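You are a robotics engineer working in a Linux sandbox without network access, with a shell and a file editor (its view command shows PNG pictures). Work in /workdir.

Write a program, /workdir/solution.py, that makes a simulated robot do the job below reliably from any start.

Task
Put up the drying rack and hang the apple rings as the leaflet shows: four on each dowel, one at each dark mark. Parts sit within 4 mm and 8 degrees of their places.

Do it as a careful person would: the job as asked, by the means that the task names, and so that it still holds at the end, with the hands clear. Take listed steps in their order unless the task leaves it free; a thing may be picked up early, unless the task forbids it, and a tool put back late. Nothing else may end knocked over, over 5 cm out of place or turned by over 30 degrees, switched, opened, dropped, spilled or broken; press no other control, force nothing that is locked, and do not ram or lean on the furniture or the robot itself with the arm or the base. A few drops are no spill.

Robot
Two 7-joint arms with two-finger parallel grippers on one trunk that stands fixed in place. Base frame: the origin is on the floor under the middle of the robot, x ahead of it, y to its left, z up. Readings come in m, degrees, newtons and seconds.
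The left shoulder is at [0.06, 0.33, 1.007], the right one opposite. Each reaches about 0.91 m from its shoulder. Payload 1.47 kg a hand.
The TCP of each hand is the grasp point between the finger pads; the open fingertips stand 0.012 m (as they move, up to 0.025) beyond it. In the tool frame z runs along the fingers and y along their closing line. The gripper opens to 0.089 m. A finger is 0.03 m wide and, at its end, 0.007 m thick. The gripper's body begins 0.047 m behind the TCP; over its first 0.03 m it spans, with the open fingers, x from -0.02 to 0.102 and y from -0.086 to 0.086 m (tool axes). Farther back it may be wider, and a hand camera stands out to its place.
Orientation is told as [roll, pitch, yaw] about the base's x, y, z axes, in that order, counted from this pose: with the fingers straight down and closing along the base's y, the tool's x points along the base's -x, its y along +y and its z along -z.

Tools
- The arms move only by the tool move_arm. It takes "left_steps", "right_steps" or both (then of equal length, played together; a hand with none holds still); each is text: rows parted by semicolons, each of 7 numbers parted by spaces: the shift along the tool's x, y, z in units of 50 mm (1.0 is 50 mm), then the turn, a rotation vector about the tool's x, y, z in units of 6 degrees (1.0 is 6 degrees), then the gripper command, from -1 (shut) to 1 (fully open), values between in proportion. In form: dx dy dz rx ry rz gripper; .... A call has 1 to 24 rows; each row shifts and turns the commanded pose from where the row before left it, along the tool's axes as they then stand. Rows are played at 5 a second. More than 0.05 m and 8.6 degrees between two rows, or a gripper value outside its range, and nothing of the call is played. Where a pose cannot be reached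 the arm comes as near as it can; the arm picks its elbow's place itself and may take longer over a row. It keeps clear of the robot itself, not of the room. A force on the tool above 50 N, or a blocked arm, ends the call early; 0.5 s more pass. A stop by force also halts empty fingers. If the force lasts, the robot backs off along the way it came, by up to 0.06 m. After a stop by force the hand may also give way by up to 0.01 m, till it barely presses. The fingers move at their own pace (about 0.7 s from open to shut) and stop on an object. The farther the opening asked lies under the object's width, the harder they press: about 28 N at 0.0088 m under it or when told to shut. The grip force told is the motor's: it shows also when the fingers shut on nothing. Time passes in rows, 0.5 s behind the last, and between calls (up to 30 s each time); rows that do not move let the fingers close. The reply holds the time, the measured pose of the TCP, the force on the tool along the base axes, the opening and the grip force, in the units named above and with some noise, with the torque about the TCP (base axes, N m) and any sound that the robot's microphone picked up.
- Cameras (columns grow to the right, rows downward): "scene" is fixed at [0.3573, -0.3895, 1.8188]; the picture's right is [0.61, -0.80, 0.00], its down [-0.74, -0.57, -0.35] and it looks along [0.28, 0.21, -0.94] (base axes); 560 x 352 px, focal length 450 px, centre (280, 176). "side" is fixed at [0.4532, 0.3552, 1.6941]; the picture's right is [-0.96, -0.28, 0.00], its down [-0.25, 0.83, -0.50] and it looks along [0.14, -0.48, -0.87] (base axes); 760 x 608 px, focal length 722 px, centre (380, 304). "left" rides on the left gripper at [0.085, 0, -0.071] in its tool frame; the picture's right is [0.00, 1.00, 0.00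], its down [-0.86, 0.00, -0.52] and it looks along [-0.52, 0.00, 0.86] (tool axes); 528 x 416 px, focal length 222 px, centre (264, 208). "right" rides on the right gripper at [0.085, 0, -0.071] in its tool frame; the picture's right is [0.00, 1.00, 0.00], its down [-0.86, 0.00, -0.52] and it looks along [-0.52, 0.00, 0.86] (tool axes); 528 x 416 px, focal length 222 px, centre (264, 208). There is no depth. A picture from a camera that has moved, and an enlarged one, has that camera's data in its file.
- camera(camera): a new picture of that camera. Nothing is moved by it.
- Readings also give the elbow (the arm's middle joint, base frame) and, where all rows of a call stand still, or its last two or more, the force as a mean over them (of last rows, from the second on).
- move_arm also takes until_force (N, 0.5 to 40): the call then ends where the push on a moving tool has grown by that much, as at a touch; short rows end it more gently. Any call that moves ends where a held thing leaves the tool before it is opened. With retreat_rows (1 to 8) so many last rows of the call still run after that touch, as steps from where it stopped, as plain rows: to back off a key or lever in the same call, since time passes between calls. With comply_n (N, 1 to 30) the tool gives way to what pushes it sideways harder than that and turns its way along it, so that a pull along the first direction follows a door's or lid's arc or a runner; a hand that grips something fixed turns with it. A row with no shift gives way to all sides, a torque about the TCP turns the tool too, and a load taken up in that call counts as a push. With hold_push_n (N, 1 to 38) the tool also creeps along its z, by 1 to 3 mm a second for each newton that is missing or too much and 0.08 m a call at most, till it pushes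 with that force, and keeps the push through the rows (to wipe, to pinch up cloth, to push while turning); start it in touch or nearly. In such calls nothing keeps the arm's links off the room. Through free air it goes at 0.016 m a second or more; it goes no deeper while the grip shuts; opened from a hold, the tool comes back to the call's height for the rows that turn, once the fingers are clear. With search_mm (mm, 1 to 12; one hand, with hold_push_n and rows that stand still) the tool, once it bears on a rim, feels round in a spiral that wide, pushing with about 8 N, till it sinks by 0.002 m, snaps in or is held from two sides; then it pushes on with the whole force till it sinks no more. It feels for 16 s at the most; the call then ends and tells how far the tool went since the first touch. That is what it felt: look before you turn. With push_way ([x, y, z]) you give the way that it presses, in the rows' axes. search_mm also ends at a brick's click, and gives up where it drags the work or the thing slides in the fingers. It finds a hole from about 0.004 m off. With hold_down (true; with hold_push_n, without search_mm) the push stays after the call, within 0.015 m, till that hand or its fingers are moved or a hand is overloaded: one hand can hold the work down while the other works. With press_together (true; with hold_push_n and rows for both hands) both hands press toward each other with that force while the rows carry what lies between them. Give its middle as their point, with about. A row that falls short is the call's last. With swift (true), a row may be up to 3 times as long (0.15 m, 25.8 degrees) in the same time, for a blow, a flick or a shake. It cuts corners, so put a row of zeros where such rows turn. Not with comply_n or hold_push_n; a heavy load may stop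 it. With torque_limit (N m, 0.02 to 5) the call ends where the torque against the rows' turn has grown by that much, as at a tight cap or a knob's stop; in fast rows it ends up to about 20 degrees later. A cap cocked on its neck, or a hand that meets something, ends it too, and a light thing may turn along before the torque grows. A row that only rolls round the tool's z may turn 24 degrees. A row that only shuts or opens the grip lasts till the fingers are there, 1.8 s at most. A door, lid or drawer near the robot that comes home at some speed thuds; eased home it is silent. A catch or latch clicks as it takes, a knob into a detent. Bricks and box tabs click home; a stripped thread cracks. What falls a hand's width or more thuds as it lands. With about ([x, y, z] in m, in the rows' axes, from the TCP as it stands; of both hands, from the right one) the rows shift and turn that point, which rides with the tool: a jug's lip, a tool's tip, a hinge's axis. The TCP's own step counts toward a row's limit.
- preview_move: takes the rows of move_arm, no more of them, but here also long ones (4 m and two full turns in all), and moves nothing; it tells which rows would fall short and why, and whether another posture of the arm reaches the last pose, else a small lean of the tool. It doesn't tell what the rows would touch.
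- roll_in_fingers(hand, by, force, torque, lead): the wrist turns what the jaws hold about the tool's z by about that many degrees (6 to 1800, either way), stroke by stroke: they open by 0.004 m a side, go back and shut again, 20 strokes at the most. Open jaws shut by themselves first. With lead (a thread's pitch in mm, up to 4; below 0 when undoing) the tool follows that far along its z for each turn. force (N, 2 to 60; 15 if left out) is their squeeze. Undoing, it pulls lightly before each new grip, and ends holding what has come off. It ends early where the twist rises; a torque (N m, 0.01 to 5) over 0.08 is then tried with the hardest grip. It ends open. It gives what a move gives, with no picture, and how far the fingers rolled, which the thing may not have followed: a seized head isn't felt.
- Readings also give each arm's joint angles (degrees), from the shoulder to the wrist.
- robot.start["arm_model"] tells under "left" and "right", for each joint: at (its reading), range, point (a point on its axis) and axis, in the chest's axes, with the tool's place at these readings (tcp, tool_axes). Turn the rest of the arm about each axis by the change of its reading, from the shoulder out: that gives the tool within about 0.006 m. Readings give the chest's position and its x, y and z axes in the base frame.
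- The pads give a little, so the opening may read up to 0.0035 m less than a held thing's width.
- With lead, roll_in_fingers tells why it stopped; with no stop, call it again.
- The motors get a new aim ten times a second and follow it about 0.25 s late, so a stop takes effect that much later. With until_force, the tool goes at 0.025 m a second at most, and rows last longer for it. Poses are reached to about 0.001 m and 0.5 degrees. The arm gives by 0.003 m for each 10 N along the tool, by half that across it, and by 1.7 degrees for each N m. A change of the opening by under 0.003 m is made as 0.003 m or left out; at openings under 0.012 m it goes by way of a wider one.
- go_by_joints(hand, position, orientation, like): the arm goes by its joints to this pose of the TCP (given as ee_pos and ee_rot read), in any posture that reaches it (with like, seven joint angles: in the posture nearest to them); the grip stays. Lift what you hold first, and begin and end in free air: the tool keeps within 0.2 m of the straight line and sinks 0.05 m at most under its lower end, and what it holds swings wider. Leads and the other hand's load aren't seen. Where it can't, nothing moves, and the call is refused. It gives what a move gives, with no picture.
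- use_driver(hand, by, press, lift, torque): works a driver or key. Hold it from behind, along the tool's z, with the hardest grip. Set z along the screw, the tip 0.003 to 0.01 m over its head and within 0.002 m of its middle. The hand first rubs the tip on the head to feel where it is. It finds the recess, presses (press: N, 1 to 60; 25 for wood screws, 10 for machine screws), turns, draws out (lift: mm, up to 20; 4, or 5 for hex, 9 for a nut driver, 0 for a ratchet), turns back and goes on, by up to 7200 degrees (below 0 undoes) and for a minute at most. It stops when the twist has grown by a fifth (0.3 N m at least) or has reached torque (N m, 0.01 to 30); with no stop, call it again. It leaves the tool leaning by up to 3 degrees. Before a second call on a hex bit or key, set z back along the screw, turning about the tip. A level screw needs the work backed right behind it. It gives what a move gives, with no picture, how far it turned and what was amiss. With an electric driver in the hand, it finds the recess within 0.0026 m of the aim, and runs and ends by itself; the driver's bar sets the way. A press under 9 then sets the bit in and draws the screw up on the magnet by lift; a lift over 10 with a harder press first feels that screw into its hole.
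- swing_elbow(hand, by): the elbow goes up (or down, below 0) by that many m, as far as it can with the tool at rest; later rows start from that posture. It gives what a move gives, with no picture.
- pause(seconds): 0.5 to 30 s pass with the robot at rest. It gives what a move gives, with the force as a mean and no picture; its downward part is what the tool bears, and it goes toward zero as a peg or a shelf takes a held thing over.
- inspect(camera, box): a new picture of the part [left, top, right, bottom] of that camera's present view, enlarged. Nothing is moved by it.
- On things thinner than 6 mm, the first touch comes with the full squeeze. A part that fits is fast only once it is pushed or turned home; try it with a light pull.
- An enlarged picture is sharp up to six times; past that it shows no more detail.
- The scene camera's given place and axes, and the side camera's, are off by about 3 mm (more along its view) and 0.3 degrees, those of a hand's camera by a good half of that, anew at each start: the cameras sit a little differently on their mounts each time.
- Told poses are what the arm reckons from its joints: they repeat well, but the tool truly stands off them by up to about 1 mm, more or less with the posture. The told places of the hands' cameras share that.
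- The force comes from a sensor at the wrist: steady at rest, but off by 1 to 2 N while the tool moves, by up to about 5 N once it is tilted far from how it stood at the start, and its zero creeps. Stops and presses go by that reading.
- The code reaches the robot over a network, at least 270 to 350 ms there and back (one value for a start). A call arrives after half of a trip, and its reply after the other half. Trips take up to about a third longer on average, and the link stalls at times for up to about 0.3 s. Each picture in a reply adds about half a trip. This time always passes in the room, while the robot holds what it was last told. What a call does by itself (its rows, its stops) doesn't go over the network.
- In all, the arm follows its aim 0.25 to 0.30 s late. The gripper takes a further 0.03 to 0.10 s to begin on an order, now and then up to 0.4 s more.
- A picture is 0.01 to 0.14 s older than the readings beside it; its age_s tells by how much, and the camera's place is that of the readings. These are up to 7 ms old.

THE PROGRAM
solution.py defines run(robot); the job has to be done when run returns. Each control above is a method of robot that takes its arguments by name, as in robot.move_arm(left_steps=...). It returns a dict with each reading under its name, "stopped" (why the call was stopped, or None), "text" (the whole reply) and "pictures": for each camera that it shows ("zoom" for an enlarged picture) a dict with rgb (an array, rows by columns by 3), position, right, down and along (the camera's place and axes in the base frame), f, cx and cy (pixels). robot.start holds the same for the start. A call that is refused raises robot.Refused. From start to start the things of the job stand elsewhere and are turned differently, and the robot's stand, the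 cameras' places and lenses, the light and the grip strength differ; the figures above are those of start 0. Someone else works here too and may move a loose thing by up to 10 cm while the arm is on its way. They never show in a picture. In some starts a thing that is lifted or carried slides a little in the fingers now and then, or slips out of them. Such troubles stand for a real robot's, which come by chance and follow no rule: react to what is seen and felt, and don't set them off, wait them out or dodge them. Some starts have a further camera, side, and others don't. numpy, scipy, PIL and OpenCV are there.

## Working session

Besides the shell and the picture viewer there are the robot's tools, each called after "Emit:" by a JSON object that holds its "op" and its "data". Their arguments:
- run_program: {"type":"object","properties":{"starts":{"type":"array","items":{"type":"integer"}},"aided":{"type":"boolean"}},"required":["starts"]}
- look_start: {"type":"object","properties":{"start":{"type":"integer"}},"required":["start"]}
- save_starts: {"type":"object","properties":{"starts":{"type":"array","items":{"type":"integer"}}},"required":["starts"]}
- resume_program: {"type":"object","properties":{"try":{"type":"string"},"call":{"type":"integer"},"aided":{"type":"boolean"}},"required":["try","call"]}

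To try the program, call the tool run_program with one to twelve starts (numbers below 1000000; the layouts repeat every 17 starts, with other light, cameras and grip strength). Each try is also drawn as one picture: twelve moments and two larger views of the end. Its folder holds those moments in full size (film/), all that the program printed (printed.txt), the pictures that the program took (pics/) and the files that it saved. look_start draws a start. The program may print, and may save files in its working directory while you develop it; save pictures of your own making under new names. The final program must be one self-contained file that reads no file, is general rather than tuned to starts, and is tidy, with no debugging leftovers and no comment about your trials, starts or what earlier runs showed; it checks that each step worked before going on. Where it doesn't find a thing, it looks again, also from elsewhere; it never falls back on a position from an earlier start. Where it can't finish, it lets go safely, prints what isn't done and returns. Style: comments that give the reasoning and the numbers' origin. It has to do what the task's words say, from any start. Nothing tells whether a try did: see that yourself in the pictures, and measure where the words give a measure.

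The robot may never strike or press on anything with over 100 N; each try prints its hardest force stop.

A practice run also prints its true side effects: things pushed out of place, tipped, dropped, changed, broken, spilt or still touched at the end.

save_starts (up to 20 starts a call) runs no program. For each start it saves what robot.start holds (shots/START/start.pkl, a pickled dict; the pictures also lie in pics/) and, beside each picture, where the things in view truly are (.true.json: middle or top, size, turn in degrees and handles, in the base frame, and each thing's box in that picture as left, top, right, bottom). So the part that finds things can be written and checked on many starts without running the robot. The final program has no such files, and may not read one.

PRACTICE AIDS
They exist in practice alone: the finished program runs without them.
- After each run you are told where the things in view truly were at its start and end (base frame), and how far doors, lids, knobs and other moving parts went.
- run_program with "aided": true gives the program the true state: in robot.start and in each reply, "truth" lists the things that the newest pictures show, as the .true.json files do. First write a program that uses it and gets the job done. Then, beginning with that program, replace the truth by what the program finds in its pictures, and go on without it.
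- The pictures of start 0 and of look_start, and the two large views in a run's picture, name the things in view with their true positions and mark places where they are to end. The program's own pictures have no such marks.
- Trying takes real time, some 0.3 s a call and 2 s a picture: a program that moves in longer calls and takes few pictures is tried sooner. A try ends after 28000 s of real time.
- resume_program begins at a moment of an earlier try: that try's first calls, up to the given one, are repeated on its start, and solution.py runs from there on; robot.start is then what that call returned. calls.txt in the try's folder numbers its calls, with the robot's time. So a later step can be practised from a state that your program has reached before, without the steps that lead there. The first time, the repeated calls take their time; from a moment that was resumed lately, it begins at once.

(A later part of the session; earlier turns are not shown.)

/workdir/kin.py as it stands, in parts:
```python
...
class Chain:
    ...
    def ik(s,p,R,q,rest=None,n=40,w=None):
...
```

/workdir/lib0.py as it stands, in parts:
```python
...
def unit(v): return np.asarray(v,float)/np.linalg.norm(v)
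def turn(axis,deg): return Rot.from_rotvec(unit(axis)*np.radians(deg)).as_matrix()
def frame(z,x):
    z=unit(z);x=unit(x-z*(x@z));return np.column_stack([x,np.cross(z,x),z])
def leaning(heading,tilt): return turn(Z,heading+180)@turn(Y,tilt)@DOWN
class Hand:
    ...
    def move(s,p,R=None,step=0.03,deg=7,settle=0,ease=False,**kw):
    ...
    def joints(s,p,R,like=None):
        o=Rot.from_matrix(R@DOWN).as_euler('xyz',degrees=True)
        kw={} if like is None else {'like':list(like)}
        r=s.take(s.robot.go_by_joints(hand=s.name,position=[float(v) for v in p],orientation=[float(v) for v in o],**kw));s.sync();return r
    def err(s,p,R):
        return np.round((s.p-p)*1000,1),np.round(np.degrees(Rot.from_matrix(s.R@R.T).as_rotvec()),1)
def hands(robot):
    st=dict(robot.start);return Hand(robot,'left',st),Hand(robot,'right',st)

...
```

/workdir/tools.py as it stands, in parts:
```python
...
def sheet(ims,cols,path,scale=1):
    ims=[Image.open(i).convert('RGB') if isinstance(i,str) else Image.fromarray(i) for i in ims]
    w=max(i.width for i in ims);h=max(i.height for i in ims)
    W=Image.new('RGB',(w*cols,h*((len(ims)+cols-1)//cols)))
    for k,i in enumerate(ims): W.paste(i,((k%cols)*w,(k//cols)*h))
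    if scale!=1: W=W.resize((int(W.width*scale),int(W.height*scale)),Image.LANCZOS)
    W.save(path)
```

Emit:
{"op": "run_program", "data": {"starts": [0,10,11,12], "aided": true}}

```text
start 0: the program ran to its end; ended at 68 s after 31 calls; force stops 0; side effects: none; picture: runs/011_start0/film.png
truly, at the start (base frame, m): drying rack base middle [0.724, -0.151, 0.76], turned -91.0 degrees; forked post middle [0.556, 0.164, 0.793], turned -115.0 degrees; forked post middle [0.563, 0.091, 0.793], turned -80.0 degrees; forked post middle [0.573, -0.338, 0.793], turned -98.0 degrees; forked post middle [0.554, -0.383, 0.793], turned -68.0 degrees; wooden dowel middle [0.564, -0.121, 0.768], turned -87.0 degrees; apple ring middle [0.646, 0.199, 0.76], turned -86.0 degrees; apple ring middle [0.643, 0.067, 0.76], turned -61.0 degrees; apple ring middle [0.814, 0.162, 0.758], turned -103.0 degrees; apple ring middle [0.756, 0.072, 0.76], turned -90.0 degrees; wooden dowel middle [0.608, -0.119, 0.768], turned -87.0 degrees; apple ring middle [0.644, -0.404, 0.76], turned -86.0 degrees; apple ring middle [0.627, -0.545, 0.759], turned 53.0 degrees; apple ring middle [0.75, -0.375, 0.76], turned 108.0 degrees; apple ring middle [0.731, -0.515, 0.76], turned 143.0 degrees; dowel rest middle [0.586, -0.12, 0.759], turned -87.0 degrees
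truly, at the end (base frame, m): drying rack base middle [0.724, -0.151, 0.76], turned -91.0 degrees; forked post middle [0.556, 0.164, 0.793], turned -115.0 degrees; forked post middle [0.563, 0.091, 0.793], turned -80.0 degrees; forked post middle [0.573, -0.338, 0.793], turned -98.0 degrees; forked post middle [0.554, -0.383, 0.793], turned -68.0 degrees; wooden dowel middle [0.564, -0.121, 0.768], turned -87.0 degrees; apple ring middle [0.646, 0.199, 0.76], turned -86.0 degrees; apple ring middle [0.643, 0.067, 0.76], turned -61.0 degrees; apple ring middle [0.814, 0.162, 0.758], turned -103.0 degrees; apple ring middle [0.756, 0.072, 0.76], turned -90.0 degrees; wooden dowel middle [0.608, -0.119, 0.768], turned -87.0 degrees; apple ring middle [0.644, -0.404, 0.76], turned -86.0 degrees; apple ring middle [0.627, -0.545, 0.759], turned 53.0 degrees; apple ring middle [0.75, -0.375, 0.76], turned 108.0 degrees; apple ring middle [0.731, -0.515, 0.76], turned 143.0 degrees; small blue board middle [0.692, -0.446, 0.753], turned -86.0 degrees
left want [ 10. -16.   3. 139. -16.  24.  26.] 0.0 low 1.006 bbox [0.46 0.05 1.01] [0.55 0.23 1.02]
  got [7.0, -16.0, 5.5, 138.7, -14.4, 23.8, 24.4] 4.2 (array([-0.3,  0.5,  0.2]), array([-0.1,  0.2,  0.1]))
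right want [  0. -18.   0. 142.  -0.  22.   0.] 0.0 low 1.02 bbox [ 0.42 -0.36  1.02] [ 0.55 -0.33  1.06]
  got [-0.5, -18.4, 0.5, 141.5, 0.3, 22.0, -0.1] 4.1 (array([ 0. ,  0.4, -0.3]), array([ 0. ,  0.2, -0. ]))
left gap 0.089 0.0888
left gap 0.058 0.0579
left gap 0.018 0.018
left gap 0.0 0.0
right gap 0.089 0.0888
right gap 0.058 0.0579
right gap 0.018 0.018
right gap 0.0 0.0
pred [  -5.   17.   15.  119. -116.   11.  119.] got [-5.0, 16.8, 15.1, 118.4, -116.8, 11.2, 119.6] (array([ 1. , -1.1,  0.4]), array([ 0.3, -0.3, -0.3]))
     still [-5.0, 16.8, 15.1, 118.4, -116.7, 11.2, 119.5] (array([ 1.1, -1.1,  0.5]), array([ 0.3, -0.3, -0.3]))
pred [  5.  41.  37.  83.   0.  47. 122.] got [6.4, 40.6, 36.1, 82.6, 1.2, 47.0, 121.3] (array([-0.4, -1. ,  0.4]), array([ 0.1,  0.1, -0.2]))
     still [6.3, 40.6, 36.1, 82.7, 1.2, 47.0, 121.2] (array([-0.3, -0.5,  0. ]), array([ 0.1, -0. , -0.3]))
pred [ -1.  39.   2.  91. -75.   2.  75.] got [-0.6, 39.1, 1.9, 90.4, -76.1, 1.4, 75.6] (array([ 0.4, -1.2, -0.4]), array([ 0.1, -0.2, -0.1]))
     still [-0.5, 39.1, 1.9, 90.4, -76.1, 1.5, 75.6] (array([ 0.5, -2.4,  0.2]), array([-0. , -0.2, -0.2]))
pred [  6.  40.  36.  83.   2.  47. 121.] got [6.3, 40.7, 36.3, 82.8, 1.0, 46.9, 121.5] (array([-0.7, -0.6, -0.2]), array([ 0.2,  0.1, -0.1]))
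     still [6.3, 40.6, 36.2, 82.8, 0.9, 46.9, 121.5] (array([-0.7, -0.8, -0.1]), array([ 0.2, -0. , -0.2]))
pred [-14. -18.  27. 139.   0.  23.  14.] got [-12.9, -17.8, 25.5, 139.4, -0.7, 22.3, 14.4] (array([-0.2, -0.9, -0.7]), array([-0.1, -0.2,  0. ]))
     still [-13.1, -17.7, 25.6, 139.3, -0.9, 22.4, 14.7] (array([ 0. , -0.9, -0.8]), array([-0.1, -0.2,  0.1]))

start 10: the program ran to its end; ended at 69 s after 31 calls; force stops 0; side effects: none; picture: runs/011_start10/film.png
truly, at the start (base frame, m): drying rack base middle [0.723, -0.157, 0.76], turned -96.0 degrees; forked post middle [0.534, 0.102, 0.793], turned -56.0 degrees; forked post middle [0.542, 0.028, 0.793], turned -82.0 degrees; forked post middle [0.526, -0.375, 0.793], turned -75.0 degrees; forked post middle [0.572, -0.34, 0.793], turned -106.0 degrees; wooden dowel middle [0.534, -0.146, 0.768], turned -86.0 degrees; apple ring middle [0.661, 0.201, 0.759], turned 105.0 degrees; apple ring middle [0.635, 0.099, 0.76], turned -42.0 degrees; apple ring middle [0.803, 0.207, 0.758], turned 51.0 degrees; apple ring middle [0.784, 0.068, 0.76], turned 174.0 degrees; wooden dowel middle [0.578, -0.142, 0.768], turned -86.0 degrees; apple ring middle [0.638, -0.41, 0.76], turned -19.0 degrees; apple ring middle [0.617, -0.537, 0.76], turned 99.0 degrees; apple ring middle [0.739, -0.405, 0.76], turned -93.0 degrees; apple ring middle [0.767, -0.492, 0.76], turned 2.0 degrees; dowel rest middle [0.556, -0.144, 0.759], turned -86.0 degrees
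truly, at the end (base frame, m): drying rack base middle [0.723, -0.157, 0.76], turned -96.0 degrees; forked post middle [0.534, 0.102, 0.793], turned -56.0 degrees; forked post middle [0.542, 0.028, 0.793], turned -82.0 degrees; forked post middle [0.526, -0.375, 0.793], turned -75.0 degrees; forked post middle [0.572, -0.34, 0.793], turned -106.0 degrees; wooden dowel middle [0.534, -0.146, 0.768], turned -86.0 degrees; apple ring middle [0.661, 0.201, 0.759], turned 105.0 degrees; apple ring middle [0.635, 0.099, 0.76], turned -42.0 degrees; apple ring middle [0.803, 0.207, 0.758], turned 51.0 degrees; apple ring middle [0.784, 0.068, 0.76], turned 174.0 degrees; wooden dowel middle [0.578, -0.142, 0.768], turned -86.0 degrees; apple ring middle [0.638, -0.41, 0.76], turned -19.0 degrees; apple ring middle [0.617, -0.537, 0.76], turned 99.0 degrees; apple ring middle [0.739, -0.405, 0.76], turned -93.0 degrees; apple ring middle [0.767, -0.492, 0.76], turned 2.0 degrees; dowel rest middle [0.556, -0.144, 0.759], turned -86.0 degrees
left want [ 10. -16.   3. 139. -16.  24.  26.] 0.0 low 1.018 bbox [0.45 0.11 1.02] [0.55 0.23 1.03]
  got [7.6, -16.0, 5.0, 138.7, -15.0, 23.9, 24.6] 4.4 (array([-0.1, -0. ,  0.1]), array([ 0.2,  0.1, -0.1]))
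right want [  0. -18.   0. 142.   0.  22.   0.] 0.0 low 0.99 bbox [ 0.51 -0.35  0.99] [ 0.55 -0.31  1.05]
  got [-0.4, -18.4, 0.3, 141.7, 0.9, 21.7, -0.8] 4.1 (array([-0.1, -0.5,  0. ]), array([ 0.2, -0. ,  0. ]))
left gap 0.089 0.0887
left gap 0.058 0.058
left gap 0.018 0.018
left gap 0.0 0.0
right gap 0.089 0.0887
right gap 0.058 0.058
right gap 0.018 0.018
right gap 0.0 0.0
pred [  -4.   17.   14.  119. -116.   11.  120.] got [-4.4, 16.7, 14.4, 118.6, -116.2, 11.1, 119.8] (array([ 0.5, -0.4,  0.3]), array([-0.2, -0.1,  0.3]))
     still [-4.4, 16.7, 14.4, 118.6, -116.0, 11.1, 119.7] (array([ 0.5, -0.3,  0.5]), array([-0.1, -0.1,  0.3]))
pred [  6.  41.  37.  83.   1.  47. 122.] got [6.5, 40.2, 35.7, 82.9, 1.9, 46.5, 121.1] (array([ 0.8, -0.6,  2. ]), array([-0.1, -0.2,  0.1]))
     still [6.6, 40.3, 35.7, 82.9, 1.8, 46.5, 121.0] (array([ 0.9, -0.4,  1.7]), array([-0.1, -0.3,  0. ]))
pred [ -0.  39.   2.  91. -75.   1.  75.] got [-0.2, 39.0, 1.3, 90.4, -76.4, 1.2, 76.5] (array([ 0.3, -0.6,  0.3]), array([-0.1, -0.3,  0.1]))
     still [-0.1, 39.0, 1.3, 90.5, -76.3, 1.4, 76.6] (array([ 0.1, -0.8,  0.2]), array([-0.1, -0.2,  0.3]))
pred [  6.  40.  36.  83.   2.  47. 121.] got [6.4, 40.6, 36.0, 82.5, 1.3, 46.9, 121.6] (array([ 1.3, -0.2,  1.3]), array([0. , 0.1, 0.3]))
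     still [6.3, 40.6, 36.0, 82.5, 1.3, 47.0, 121.4] (array([ 1.2, -0.1,  1. ]), array([0. , 0.1, 0.1]))
pred [-14. -18.  26. 139.  -0.  23.  14.] got [-13.0, -17.8, 25.4, 139.2, 0.1, 22.8, 13.7] (array([-0.3,  0.1, -0.1]), array([-0.3,  0.1,  0.1]))
     still [-13.1, -17.7, 25.5, 139.1, -0.1, 22.9, 14.0] (array([ 0.1,  0. , -0.2]), array([-0.4,  0.1,  0.2]))

start 11: the program ran to its end; ended at 66 s after 31 calls; force stops 0; side effects: panel door leaf is still touched; picture: runs/011_start11/film.png
truly, at the start (base frame, m): drying rack base middle [0.737, -0.052, 0.76], turned -86.0 degrees; forked post middle [0.562, 0.198, 0.793], turned -51.0 degrees; forked post middle [0.56, 0.14, 0.793], turned -93.0 degrees; forked post middle [0.595, -0.19, 0.793], turned -91.0 degrees; forked post middle [0.533, -0.343, 0.793], turned -121.0 degrees; wooden dowel middle [0.55, -0.019, 0.768], turned -99.0 degrees; apple ring middle [0.66, 0.258, 0.76], turned -94.0 degrees; apple ring middle [0.654, 0.169, 0.76], turned -94.0 degrees; apple ring middle [0.883, 0.264, 0.754], turned -82.0 degrees; apple ring middle [0.747, 0.147, 0.76], turned 151.0 degrees; wooden dowel middle [0.594, -0.026, 0.768], turned -99.0 degrees; apple ring middle [0.639, -0.261, 0.76], turned -147.0 degrees; apple ring middle [0.634, -0.431, 0.754], turned -60.0 degrees; apple ring middle [0.754, -0.24, 0.76], turned 68.0 degrees; apple ring middle [0.777, -0.375, 0.76], turned 83.0 degrees; small blue board middle [0.717, -0.3, 0.753], turned -90.0 degrees
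truly, at the end (base frame, m): drying rack base middle [0.737, -0.052, 0.76], turned -86.0 degrees; forked post middle [0.562, 0.198, 0.793], turned -51.0 degrees; forked post middle [0.56, 0.14, 0.793], turned -93.0 degrees; forked post middle [0.595, -0.19, 0.793], turned -91.0 degrees; forked post middle [0.533, -0.343, 0.793], turned -121.0 degrees; wooden dowel middle [0.55, -0.019, 0.768], turned -99.0 degrees; apple ring middle [0.66, 0.258, 0.76], turned -94.0 degrees; apple ring middle [0.654, 0.169, 0.76], turned -94.0 degrees; apple ring middle [0.883, 0.264, 0.754], turned -82.0 degrees; apple ring middle [0.747, 0.147, 0.76], turned 151.0 degrees; wooden dowel middle [0.594, -0.026, 0.768], turned -99.0 degrees; apple ring middle [0.639, -0.261, 0.76], turned -147.0 degrees; apple ring middle [0.634, -0.431, 0.754], turned -60.0 degrees; apple ring middle [0.754, -0.24, 0.76], turned 68.0 degrees; apple ring middle [0.777, -0.375, 0.76], turned 83.0 degrees; small blue board middle [0.701, 0.211, 0.753], turned -94.0 degrees
left want [ 10. -16.   3. 139. -16.  24.  26.] 0.0 low 1.009 bbox [0.46 0.23 1.01] [0.57 0.65 1.02]
  got [10.1, -15.9, 2.5, 138.7, -16.2, 23.8, 25.6] 3.2 (array([ 0. , -0.4, -0.4]), array([-0.1,  0.1, -0.1]))
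right want [  0. -18.   0. 142.  -0.  22.   0.] 0.0 low 0.995 bbox [ 0.54 -0.33  1.  ] [ 0.58 -0.29  1.13]
  got [99.3, -39.0, -78.0, 104.6, -37.2, 75.6, -131.0] 1.8 (array([21.8, 12. , 30.4]), array([-57.5,  -0.6, 146.6]))
left gap 0.089 0.0887
left gap 0.058 0.058
left gap 0.018 0.018
left gap 0.0 0.0
right gap 0.089 0.0887
right gap 0.058 0.058
right gap 0.018 0.018
right gap 0.0 0.0
pred [  -1.   17.   11.  118. -117.   10.  121.] got [-1.3, 16.6, 10.8, 118.2, -116.2, 10.0, 120.2] (array([0.7, 0.3, 0. ]), array([-0.2,  0.1,  0.1]))
     still [-1.2, 16.6, 10.8, 118.3, -116.1, 10.0, 120.1] (array([0.5, 0.5, 0.4]), array([-0.1,  0.1,  0.1]))
pred [  8.  40.  34.  83.   4.  47. 120.] got [7.0, 40.2, 34.9, 82.7, 3.0, 47.1, 120.2] (array([0.5, 1. , 1.5]), array([-0.2,  0.2, -0.1]))
     still [7.0, 40.1, 34.9, 82.8, 2.9, 47.1, 120.2] (array([0.3, 1.2, 1.3]), array([-0.2,  0.2, -0.2]))
pred [  0.  39.   0.  91. -74.   1.  74.] got [0.5, 38.9, 0.3, 90.8, -74.7, 0.8, 75.0] (array([-0.5,  0.5, -0.2]), array([ 0. , -0.1,  0.1]))
     still [0.5, 38.9, 0.4, 90.8, -74.6, 0.9, 75.0] (array([-0.5,  0.3,  0. ]), array([ 0. , -0.1,  0.2]))
pred [  7.  40.  35.  83.   3.  47. 121.] got [7.5, 39.6, 34.2, 83.4, 3.6, 46.4, 120.1] (array([-0.6,  0.4,  1.1]), array([-0.2, -0.1,  0.1]))
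     still [7.5, 39.6, 34.1, 83.4, 3.6, 46.4, 120.1] (array([-0.1,  1.1,  0.9]), array([-0.2, -0.1,  0. ]))
pred [-11. -18.  24. 139.  -2.  23.  15.] got [-10.3, -17.3, 22.8, 138.9, -2.7, 23.1, 15.8] (array([0.5, 0.1, 0.6]), array([-0.1,  0.1,  0. ]))
     still [-10.3, -17.3, 22.8, 138.9, -2.7, 23.1, 15.8] (array([0.5, 0.1, 0.6]), array([-0.1,  0.1,  0. ]))

start 12: the program ran to its end; ended at 66 s after 31 calls; force stops 0; side effects: none; picture: runs/011_start12/film.png
truly, at the start (base frame, m): drying rack base middle [0.725, -0.156, 0.76], turned -100.0 degrees; forked post middle [0.568, 0.111, 0.793], turned -82.0 degrees; forked post middle [0.54, 0.058, 0.793], turned -95.0 degrees; forked post middle [0.571, -0.296, 0.793], turned -80.0 degrees; forked post middle [0.559, -0.367, 0.793], turned -109.0 degrees; wooden dowel middle [0.55, -0.138, 0.768], turned -92.0 degrees; apple ring middle [0.646, 0.215, 0.76], turned 101.0 degrees; apple ring middle [0.64, 0.127, 0.76], turned 69.0 degrees; apple ring middle [0.809, 0.177, 0.76], turned 43.0 degrees; apple ring middle [0.733, 0.073, 0.76], turned -109.0 degrees; wooden dowel middle [0.594, -0.139, 0.768], turned -92.0 degrees; apple ring middle [0.649, -0.426, 0.76], turned -143.0 degrees; apple ring middle [0.612, -0.516, 0.759], turned 155.0 degrees; apple ring middle [0.905, -0.399, 0.754], turned 115.0 degrees; apple ring middle [0.735, -0.547, 0.758], turned 88.0 degrees; dowel rest middle [0.572, -0.139, 0.759], turned -92.0 degrees
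truly, at the end (base frame, m): drying rack base middle [0.725, -0.156, 0.76], turned -100.0 degrees; forked post middle [0.568, 0.111, 0.793], turned -82.0 degrees; forked post middle [0.54, 0.058, 0.793], turned -95.0 degrees; forked post middle [0.571, -0.296, 0.793], turned -80.0 degrees; forked post middle [0.559, -0.367, 0.793], turned -109.0 degrees; wooden dowel middle [0.55, -0.138, 0.768], turned -92.0 degrees; apple ring middle [0.646, 0.215, 0.76], turned 101.0 degrees; apple ring middle [0.64, 0.127, 0.76], turned 69.0 degrees; apple ring middle [0.809, 0.177, 0.76], turned 43.0 degrees; apple ring middle [0.733, 0.073, 0.76], turned -109.0 degrees; wooden dowel middle [0.594, -0.139, 0.768], turned -92.0 degrees; apple ring middle [0.649, -0.426, 0.76], turned -143.0 degrees; apple ring middle [0.612, -0.516, 0.759], turned 155.0 degrees; apple ring middle [0.905, -0.399, 0.754], turned 115.0 degrees; apple ring middle [0.735, -0.547, 0.758], turned 88.0 degrees; small blue board middle [0.705, 0.13, 0.753], turned -109.0 degrees
left want [ 10. -16.   3. 139. -16.  24.  26.] 0.0 low 1.02 bbox [0.4  0.23 1.02] [0.55 0.54 1.05]
  got [9.1, -16.0, 3.4, 138.9, -16.0, 23.4, 25.2] 3.1 (array([ 0.4, -0.3, -0.4]), array([ 0.1, -0.2, -0.2]))
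right want [  0. -18.   0. 142.  -0.  22.   0.] 0.0 low 1.019 bbox [ 0.44 -0.33  1.02] [ 0.55 -0.26  1.07]
  got [0.2, -18.4, -0.1, 141.6, -0.3, 21.7, 0.4] 3.8 (array([0.4, 0.2, 0.5]), array([-0. , -0.1, -0.1]))
left gap 0.089 0.0888
left gap 0.058 0.0581
left gap 0.018 0.0182
left gap 0.0 0.0
right gap 0.089 0.0888
right gap 0.058 0.0581
right gap 0.018 0.0182
right gap 0.0 0.0
pred [  -3.   17.   12.  119. -117.   10.  120.] got [-2.8, 16.3, 12.6, 118.7, -116.5, 10.6, 120.4] (array([-0.9,  0.5,  0.4]), array([-0.1, -0.1,  0.2]))
     still [-2.9, 16.4, 12.6, 118.6, -116.5, 10.6, 120.3] (array([-0.3,  0.9,  0.2]), array([-0.1, -0.1,  0.2]))
pred [  7.  40.  35.  83.   2.  47. 121.] got [6.4, 40.5, 35.9, 82.7, 1.7, 46.8, 121.3] (array([ 0.8, -0.5,  1.4]), array([-0.2,  0.2,  0.2]))
     still [6.3, 40.5, 35.9, 82.8, 1.8, 46.8, 121.2] (array([ 0.7, -0.1,  1.2]), array([-0.2,  0.1,  0.2]))
pred [ -1.  39.   2.  91. -75.   1.  75.] got [-1.4, 38.8, 2.9, 91.0, -74.4, 2.0, 73.6] (array([-0.9,  0.8, -0.5]), array([-0. ,  0.4,  0.2]))
     still [-1.4, 38.8, 2.9, 91.1, -74.3, 2.0, 73.6] (array([-0.9,  0.8, -0.6]), array([-0.1,  0.4,  0.2]))
pred [  6.  40.  36.  83.   2.  47. 121.] got [7.5, 39.9, 34.2, 82.7, 3.4, 46.9, 120.5] (array([0.6, 0. , 1.1]), array([-0.1,  0.3,  0.3]))
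     still [7.5, 39.9, 34.3, 82.8, 3.4, 47.0, 120.4] (array([0.6, 0.4, 1.1]), array([-0.1,  0.2,  0.2]))
pred [-12. -18.  24. 139.  -2.  23.  15.] got [-12.9, -17.8, 25.3, 139.0, -0.4, 23.3, 14.2] (array([-0.6,  0.3,  0.2]), array([-0.2,  0.3,  0.1]))
     still [-13.0, -17.8, 25.4, 138.9, -0.5, 23.4, 14.4] (array([-0.8,  0.4,  0.4]), array([-0.2,  0.4,  0.3]))
```

```bash
cd /workdir
cat > exp.py <<'E'
def campose(eye,at,up):
    al=unit(at-eye);u=unit(up-al*(al@up));s,c=0.52/np.hypot(.52,.86),0.86/np.hypot(.52,.86)
    R=frame(c*al+s*u,c*u-s*al);return eye-R@[0.085,0,-0.071],R
def run(robot):
    L,R=hands(robot)
    C={n:Chain(robot.start,n) for n in ('left','right')}
    def go(H,p,Rr,seed=[0,10,0,120,0,20,0]):
        q,e=C[H.name].ik(p,Rr,np.radians(seed),np.zeros(7),w=np.array([0,0,1,0,.3,0,0]))
        H.joints(p,Rr,np.degrees(q));print(np.degrees(q).round(),e,H.err(p,Rr))
    def zoom(H,P,k=6):
        c=robot.camera(camera=H.name)['pictures'][H.name]
        for Q in P:
            d=Q-c['position'];u=c['cx']+c['f']*(d@c['right'])/(d@c['along']);v=c['cy']+c['f']*(d@c['down'])/(d@c['along'])
            robot.inspect(camera=H.name,box=[int(u-264/k),int(v-208/k),int(u+264/k),int(v+208/k)])
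    go(L,np.array([0.55,0.3,1.02]),leaning(0,35));go(R,np.array([0.55,-0.3,1.02]),leaning(0,35))
    B=turn(Z,-1);s=np.array([0.724,-0.151,0.77])+B@[-0.038,-0.105,0]
    R.move(*campose(s+0.16*Z,s,X),settle=2);zoom(R,[s])
    R.move(*campose(s+0.16*Z-0.08*X,s,X),settle=2);zoom(R,[s])
    d=np.array([0.608,-0.119,0.768]);a=turn(Z,3)@Y
    for t in (-0.11,-0.04):
        R.move(*campose(d+t*a+0.16*Z,d+t*a,X),settle=2);zoom(R,[d+t*a],4)
    r=np.array([0.644,-0.404,0.765])
    R.move(R.cp+0.08*Z);R.move(R.cp-0.25*Y)
    R.move(*campose(r+0.18*Z,r,X),settle=2);zoom(R,[r],4)
    R.move(R.cp+0.12*Z)
    top=np.array([0.563,0.091,0.837]);u=turn(Z,-80)@X
    p,Rr=campose(top+0.17*u+0.0*Z,top,-Z)
    go(R,p+0.15*Z,Rr,[20,40,0,90,40,40,0])
    R.move(p,Rr,settle=2,until_force=5);zoom(R,[top-0.01*Z,top-0.08*Z])
    R.move(p+0.15*Z)
E
cat lib0.py kin.py exp.py > solution.py
```

```text
(no output)
```

Emit:
{"op": "run_program", "data": {"starts": [0], "aided": true}}

```text
start 0: the program ran to its end; ended at 44 s after 26 calls; force stops 0; side effects: none; picture: runs/012_start0/film.png
truly, at the start (base frame, m): drying rack base middle [0.724, -0.151, 0.76], turned -91.0 degrees; forked post middle [0.556, 0.164, 0.793], turned -115.0 degrees; forked post middle [0.563, 0.091, 0.793], turned -80.0 degrees; forked post middle [0.573, -0.338, 0.793], turned -98.0 degrees; forked post middle [0.554, -0.383, 0.793], turned -68.0 degrees; wooden dowel middle [0.564, -0.121, 0.768], turned -87.0 degrees; apple ring middle [0.646, 0.199, 0.76], turned -86.0 degrees; apple ring middle [0.643, 0.067, 0.76], turned -61.0 degrees; apple ring middle [0.814, 0.162, 0.758], turned -103.0 degrees; apple ring middle [0.756, 0.072, 0.76], turned -90.0 degrees; wooden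 dowel middle [0.608, -0.119, 0.768], turned -87.0 degrees; apple ring middle [0.644, -0.404, 0.76], turned -86.0 degrees; apple ring middle [0.627, -0.545, 0.759], turned 53.0 degrees; apple ring middle [0.75, -0.375, 0.76], turned 108.0 degrees; apple ring middle [0.731, -0.515, 0.76], turned 143.0 degrees; dowel rest middle [0.586, -0.12, 0.759], turned -87.0 degrees
truly, at the end (base frame, m): drying rack base middle [0.724, -0.151, 0.76], turned -91.0 degrees; forked post middle [0.556, 0.164, 0.793], turned -115.0 degrees; forked post middle [0.563, 0.091, 0.793], turned -80.0 degrees; forked post middle [0.573, -0.338, 0.793], turned -98.0 degrees; forked post middle [0.554, -0.383, 0.793], turned -68.0 degrees; wooden dowel middle [0.564, -0.121, 0.768], turned -87.0 degrees; apple ring middle [0.646, 0.199, 0.76], turned -86.0 degrees; apple ring middle [0.643, 0.067, 0.76], turned -61.0 degrees; apple ring middle [0.814, 0.162, 0.758], turned -103.0 degrees; apple ring middle [0.756, 0.072, 0.76], turned -90.0 degrees; wooden dowel middle [0.608, -0.119, 0.768], turned -87.0 degrees; apple ring middle [0.644, -0.404, 0.76], turned -86.0 degrees; apple ring middle [0.627, -0.545, 0.759], turned 53.0 degrees; apple ring middle [0.75, -0.375, 0.76], turned 108.0 degrees; apple ring middle [0.731, -0.515, 0.76], turned 143.0 degrees; dowel rest middle [0.586, -0.12, 0.759], turned -87.0 degrees
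truly, parts that move: white tart box lid flap turns from 90 (shut) to 0 (open) degrees: 0 at the start, 0 to 0 on the way, 0 at the end
[  3. -18.   1. 141.  -5.  22.   8.] 1.3104814685295492e-06 (array([-0.2,  0. ,  0.7]), array([-0.2, -0. , -0. ]))
[  3. -18.   1. 141.  -5.  22.   8.] 1.3295516750394212e-06 (array([ 0.3,  0. , -0.2]), array([ 0.2, -0. ,  0.1]))
[12. 22.  6. 94. 62. 69. 71.] 6.8586963781320764e-06 (array([-0.1,  0.4,  0.2]), array([ 0. ,  0.1, -0.2]))
```

```bash
cd /workdir; python -c "
from tools import *
import glob
fs=sorted(glob.glob('runs/012_start0/pics/*zoom.png'));print(fs)
fs+=sorted(glob.glob('runs/011_start0/pics/*zoom.png'))[:4]+sorted(glob.glob('runs/011_start0/pics/*left.png'))[-1:]
sheet(fs,3,'pics/a.png')
"
```

```text
['runs/012_start0/pics/006_zoom.png', 'runs/012_start0/pics/010_zoom.png', 'runs/012_start0/pics/013_zoom.png', 'runs/012_start0/pics/017_zoom.png', 'runs/012_start0/pics/023_zoom.png', 'runs/012_start0/pics/030_zoom.png', 'runs/012_start0/pics/031_zoom.png']
```

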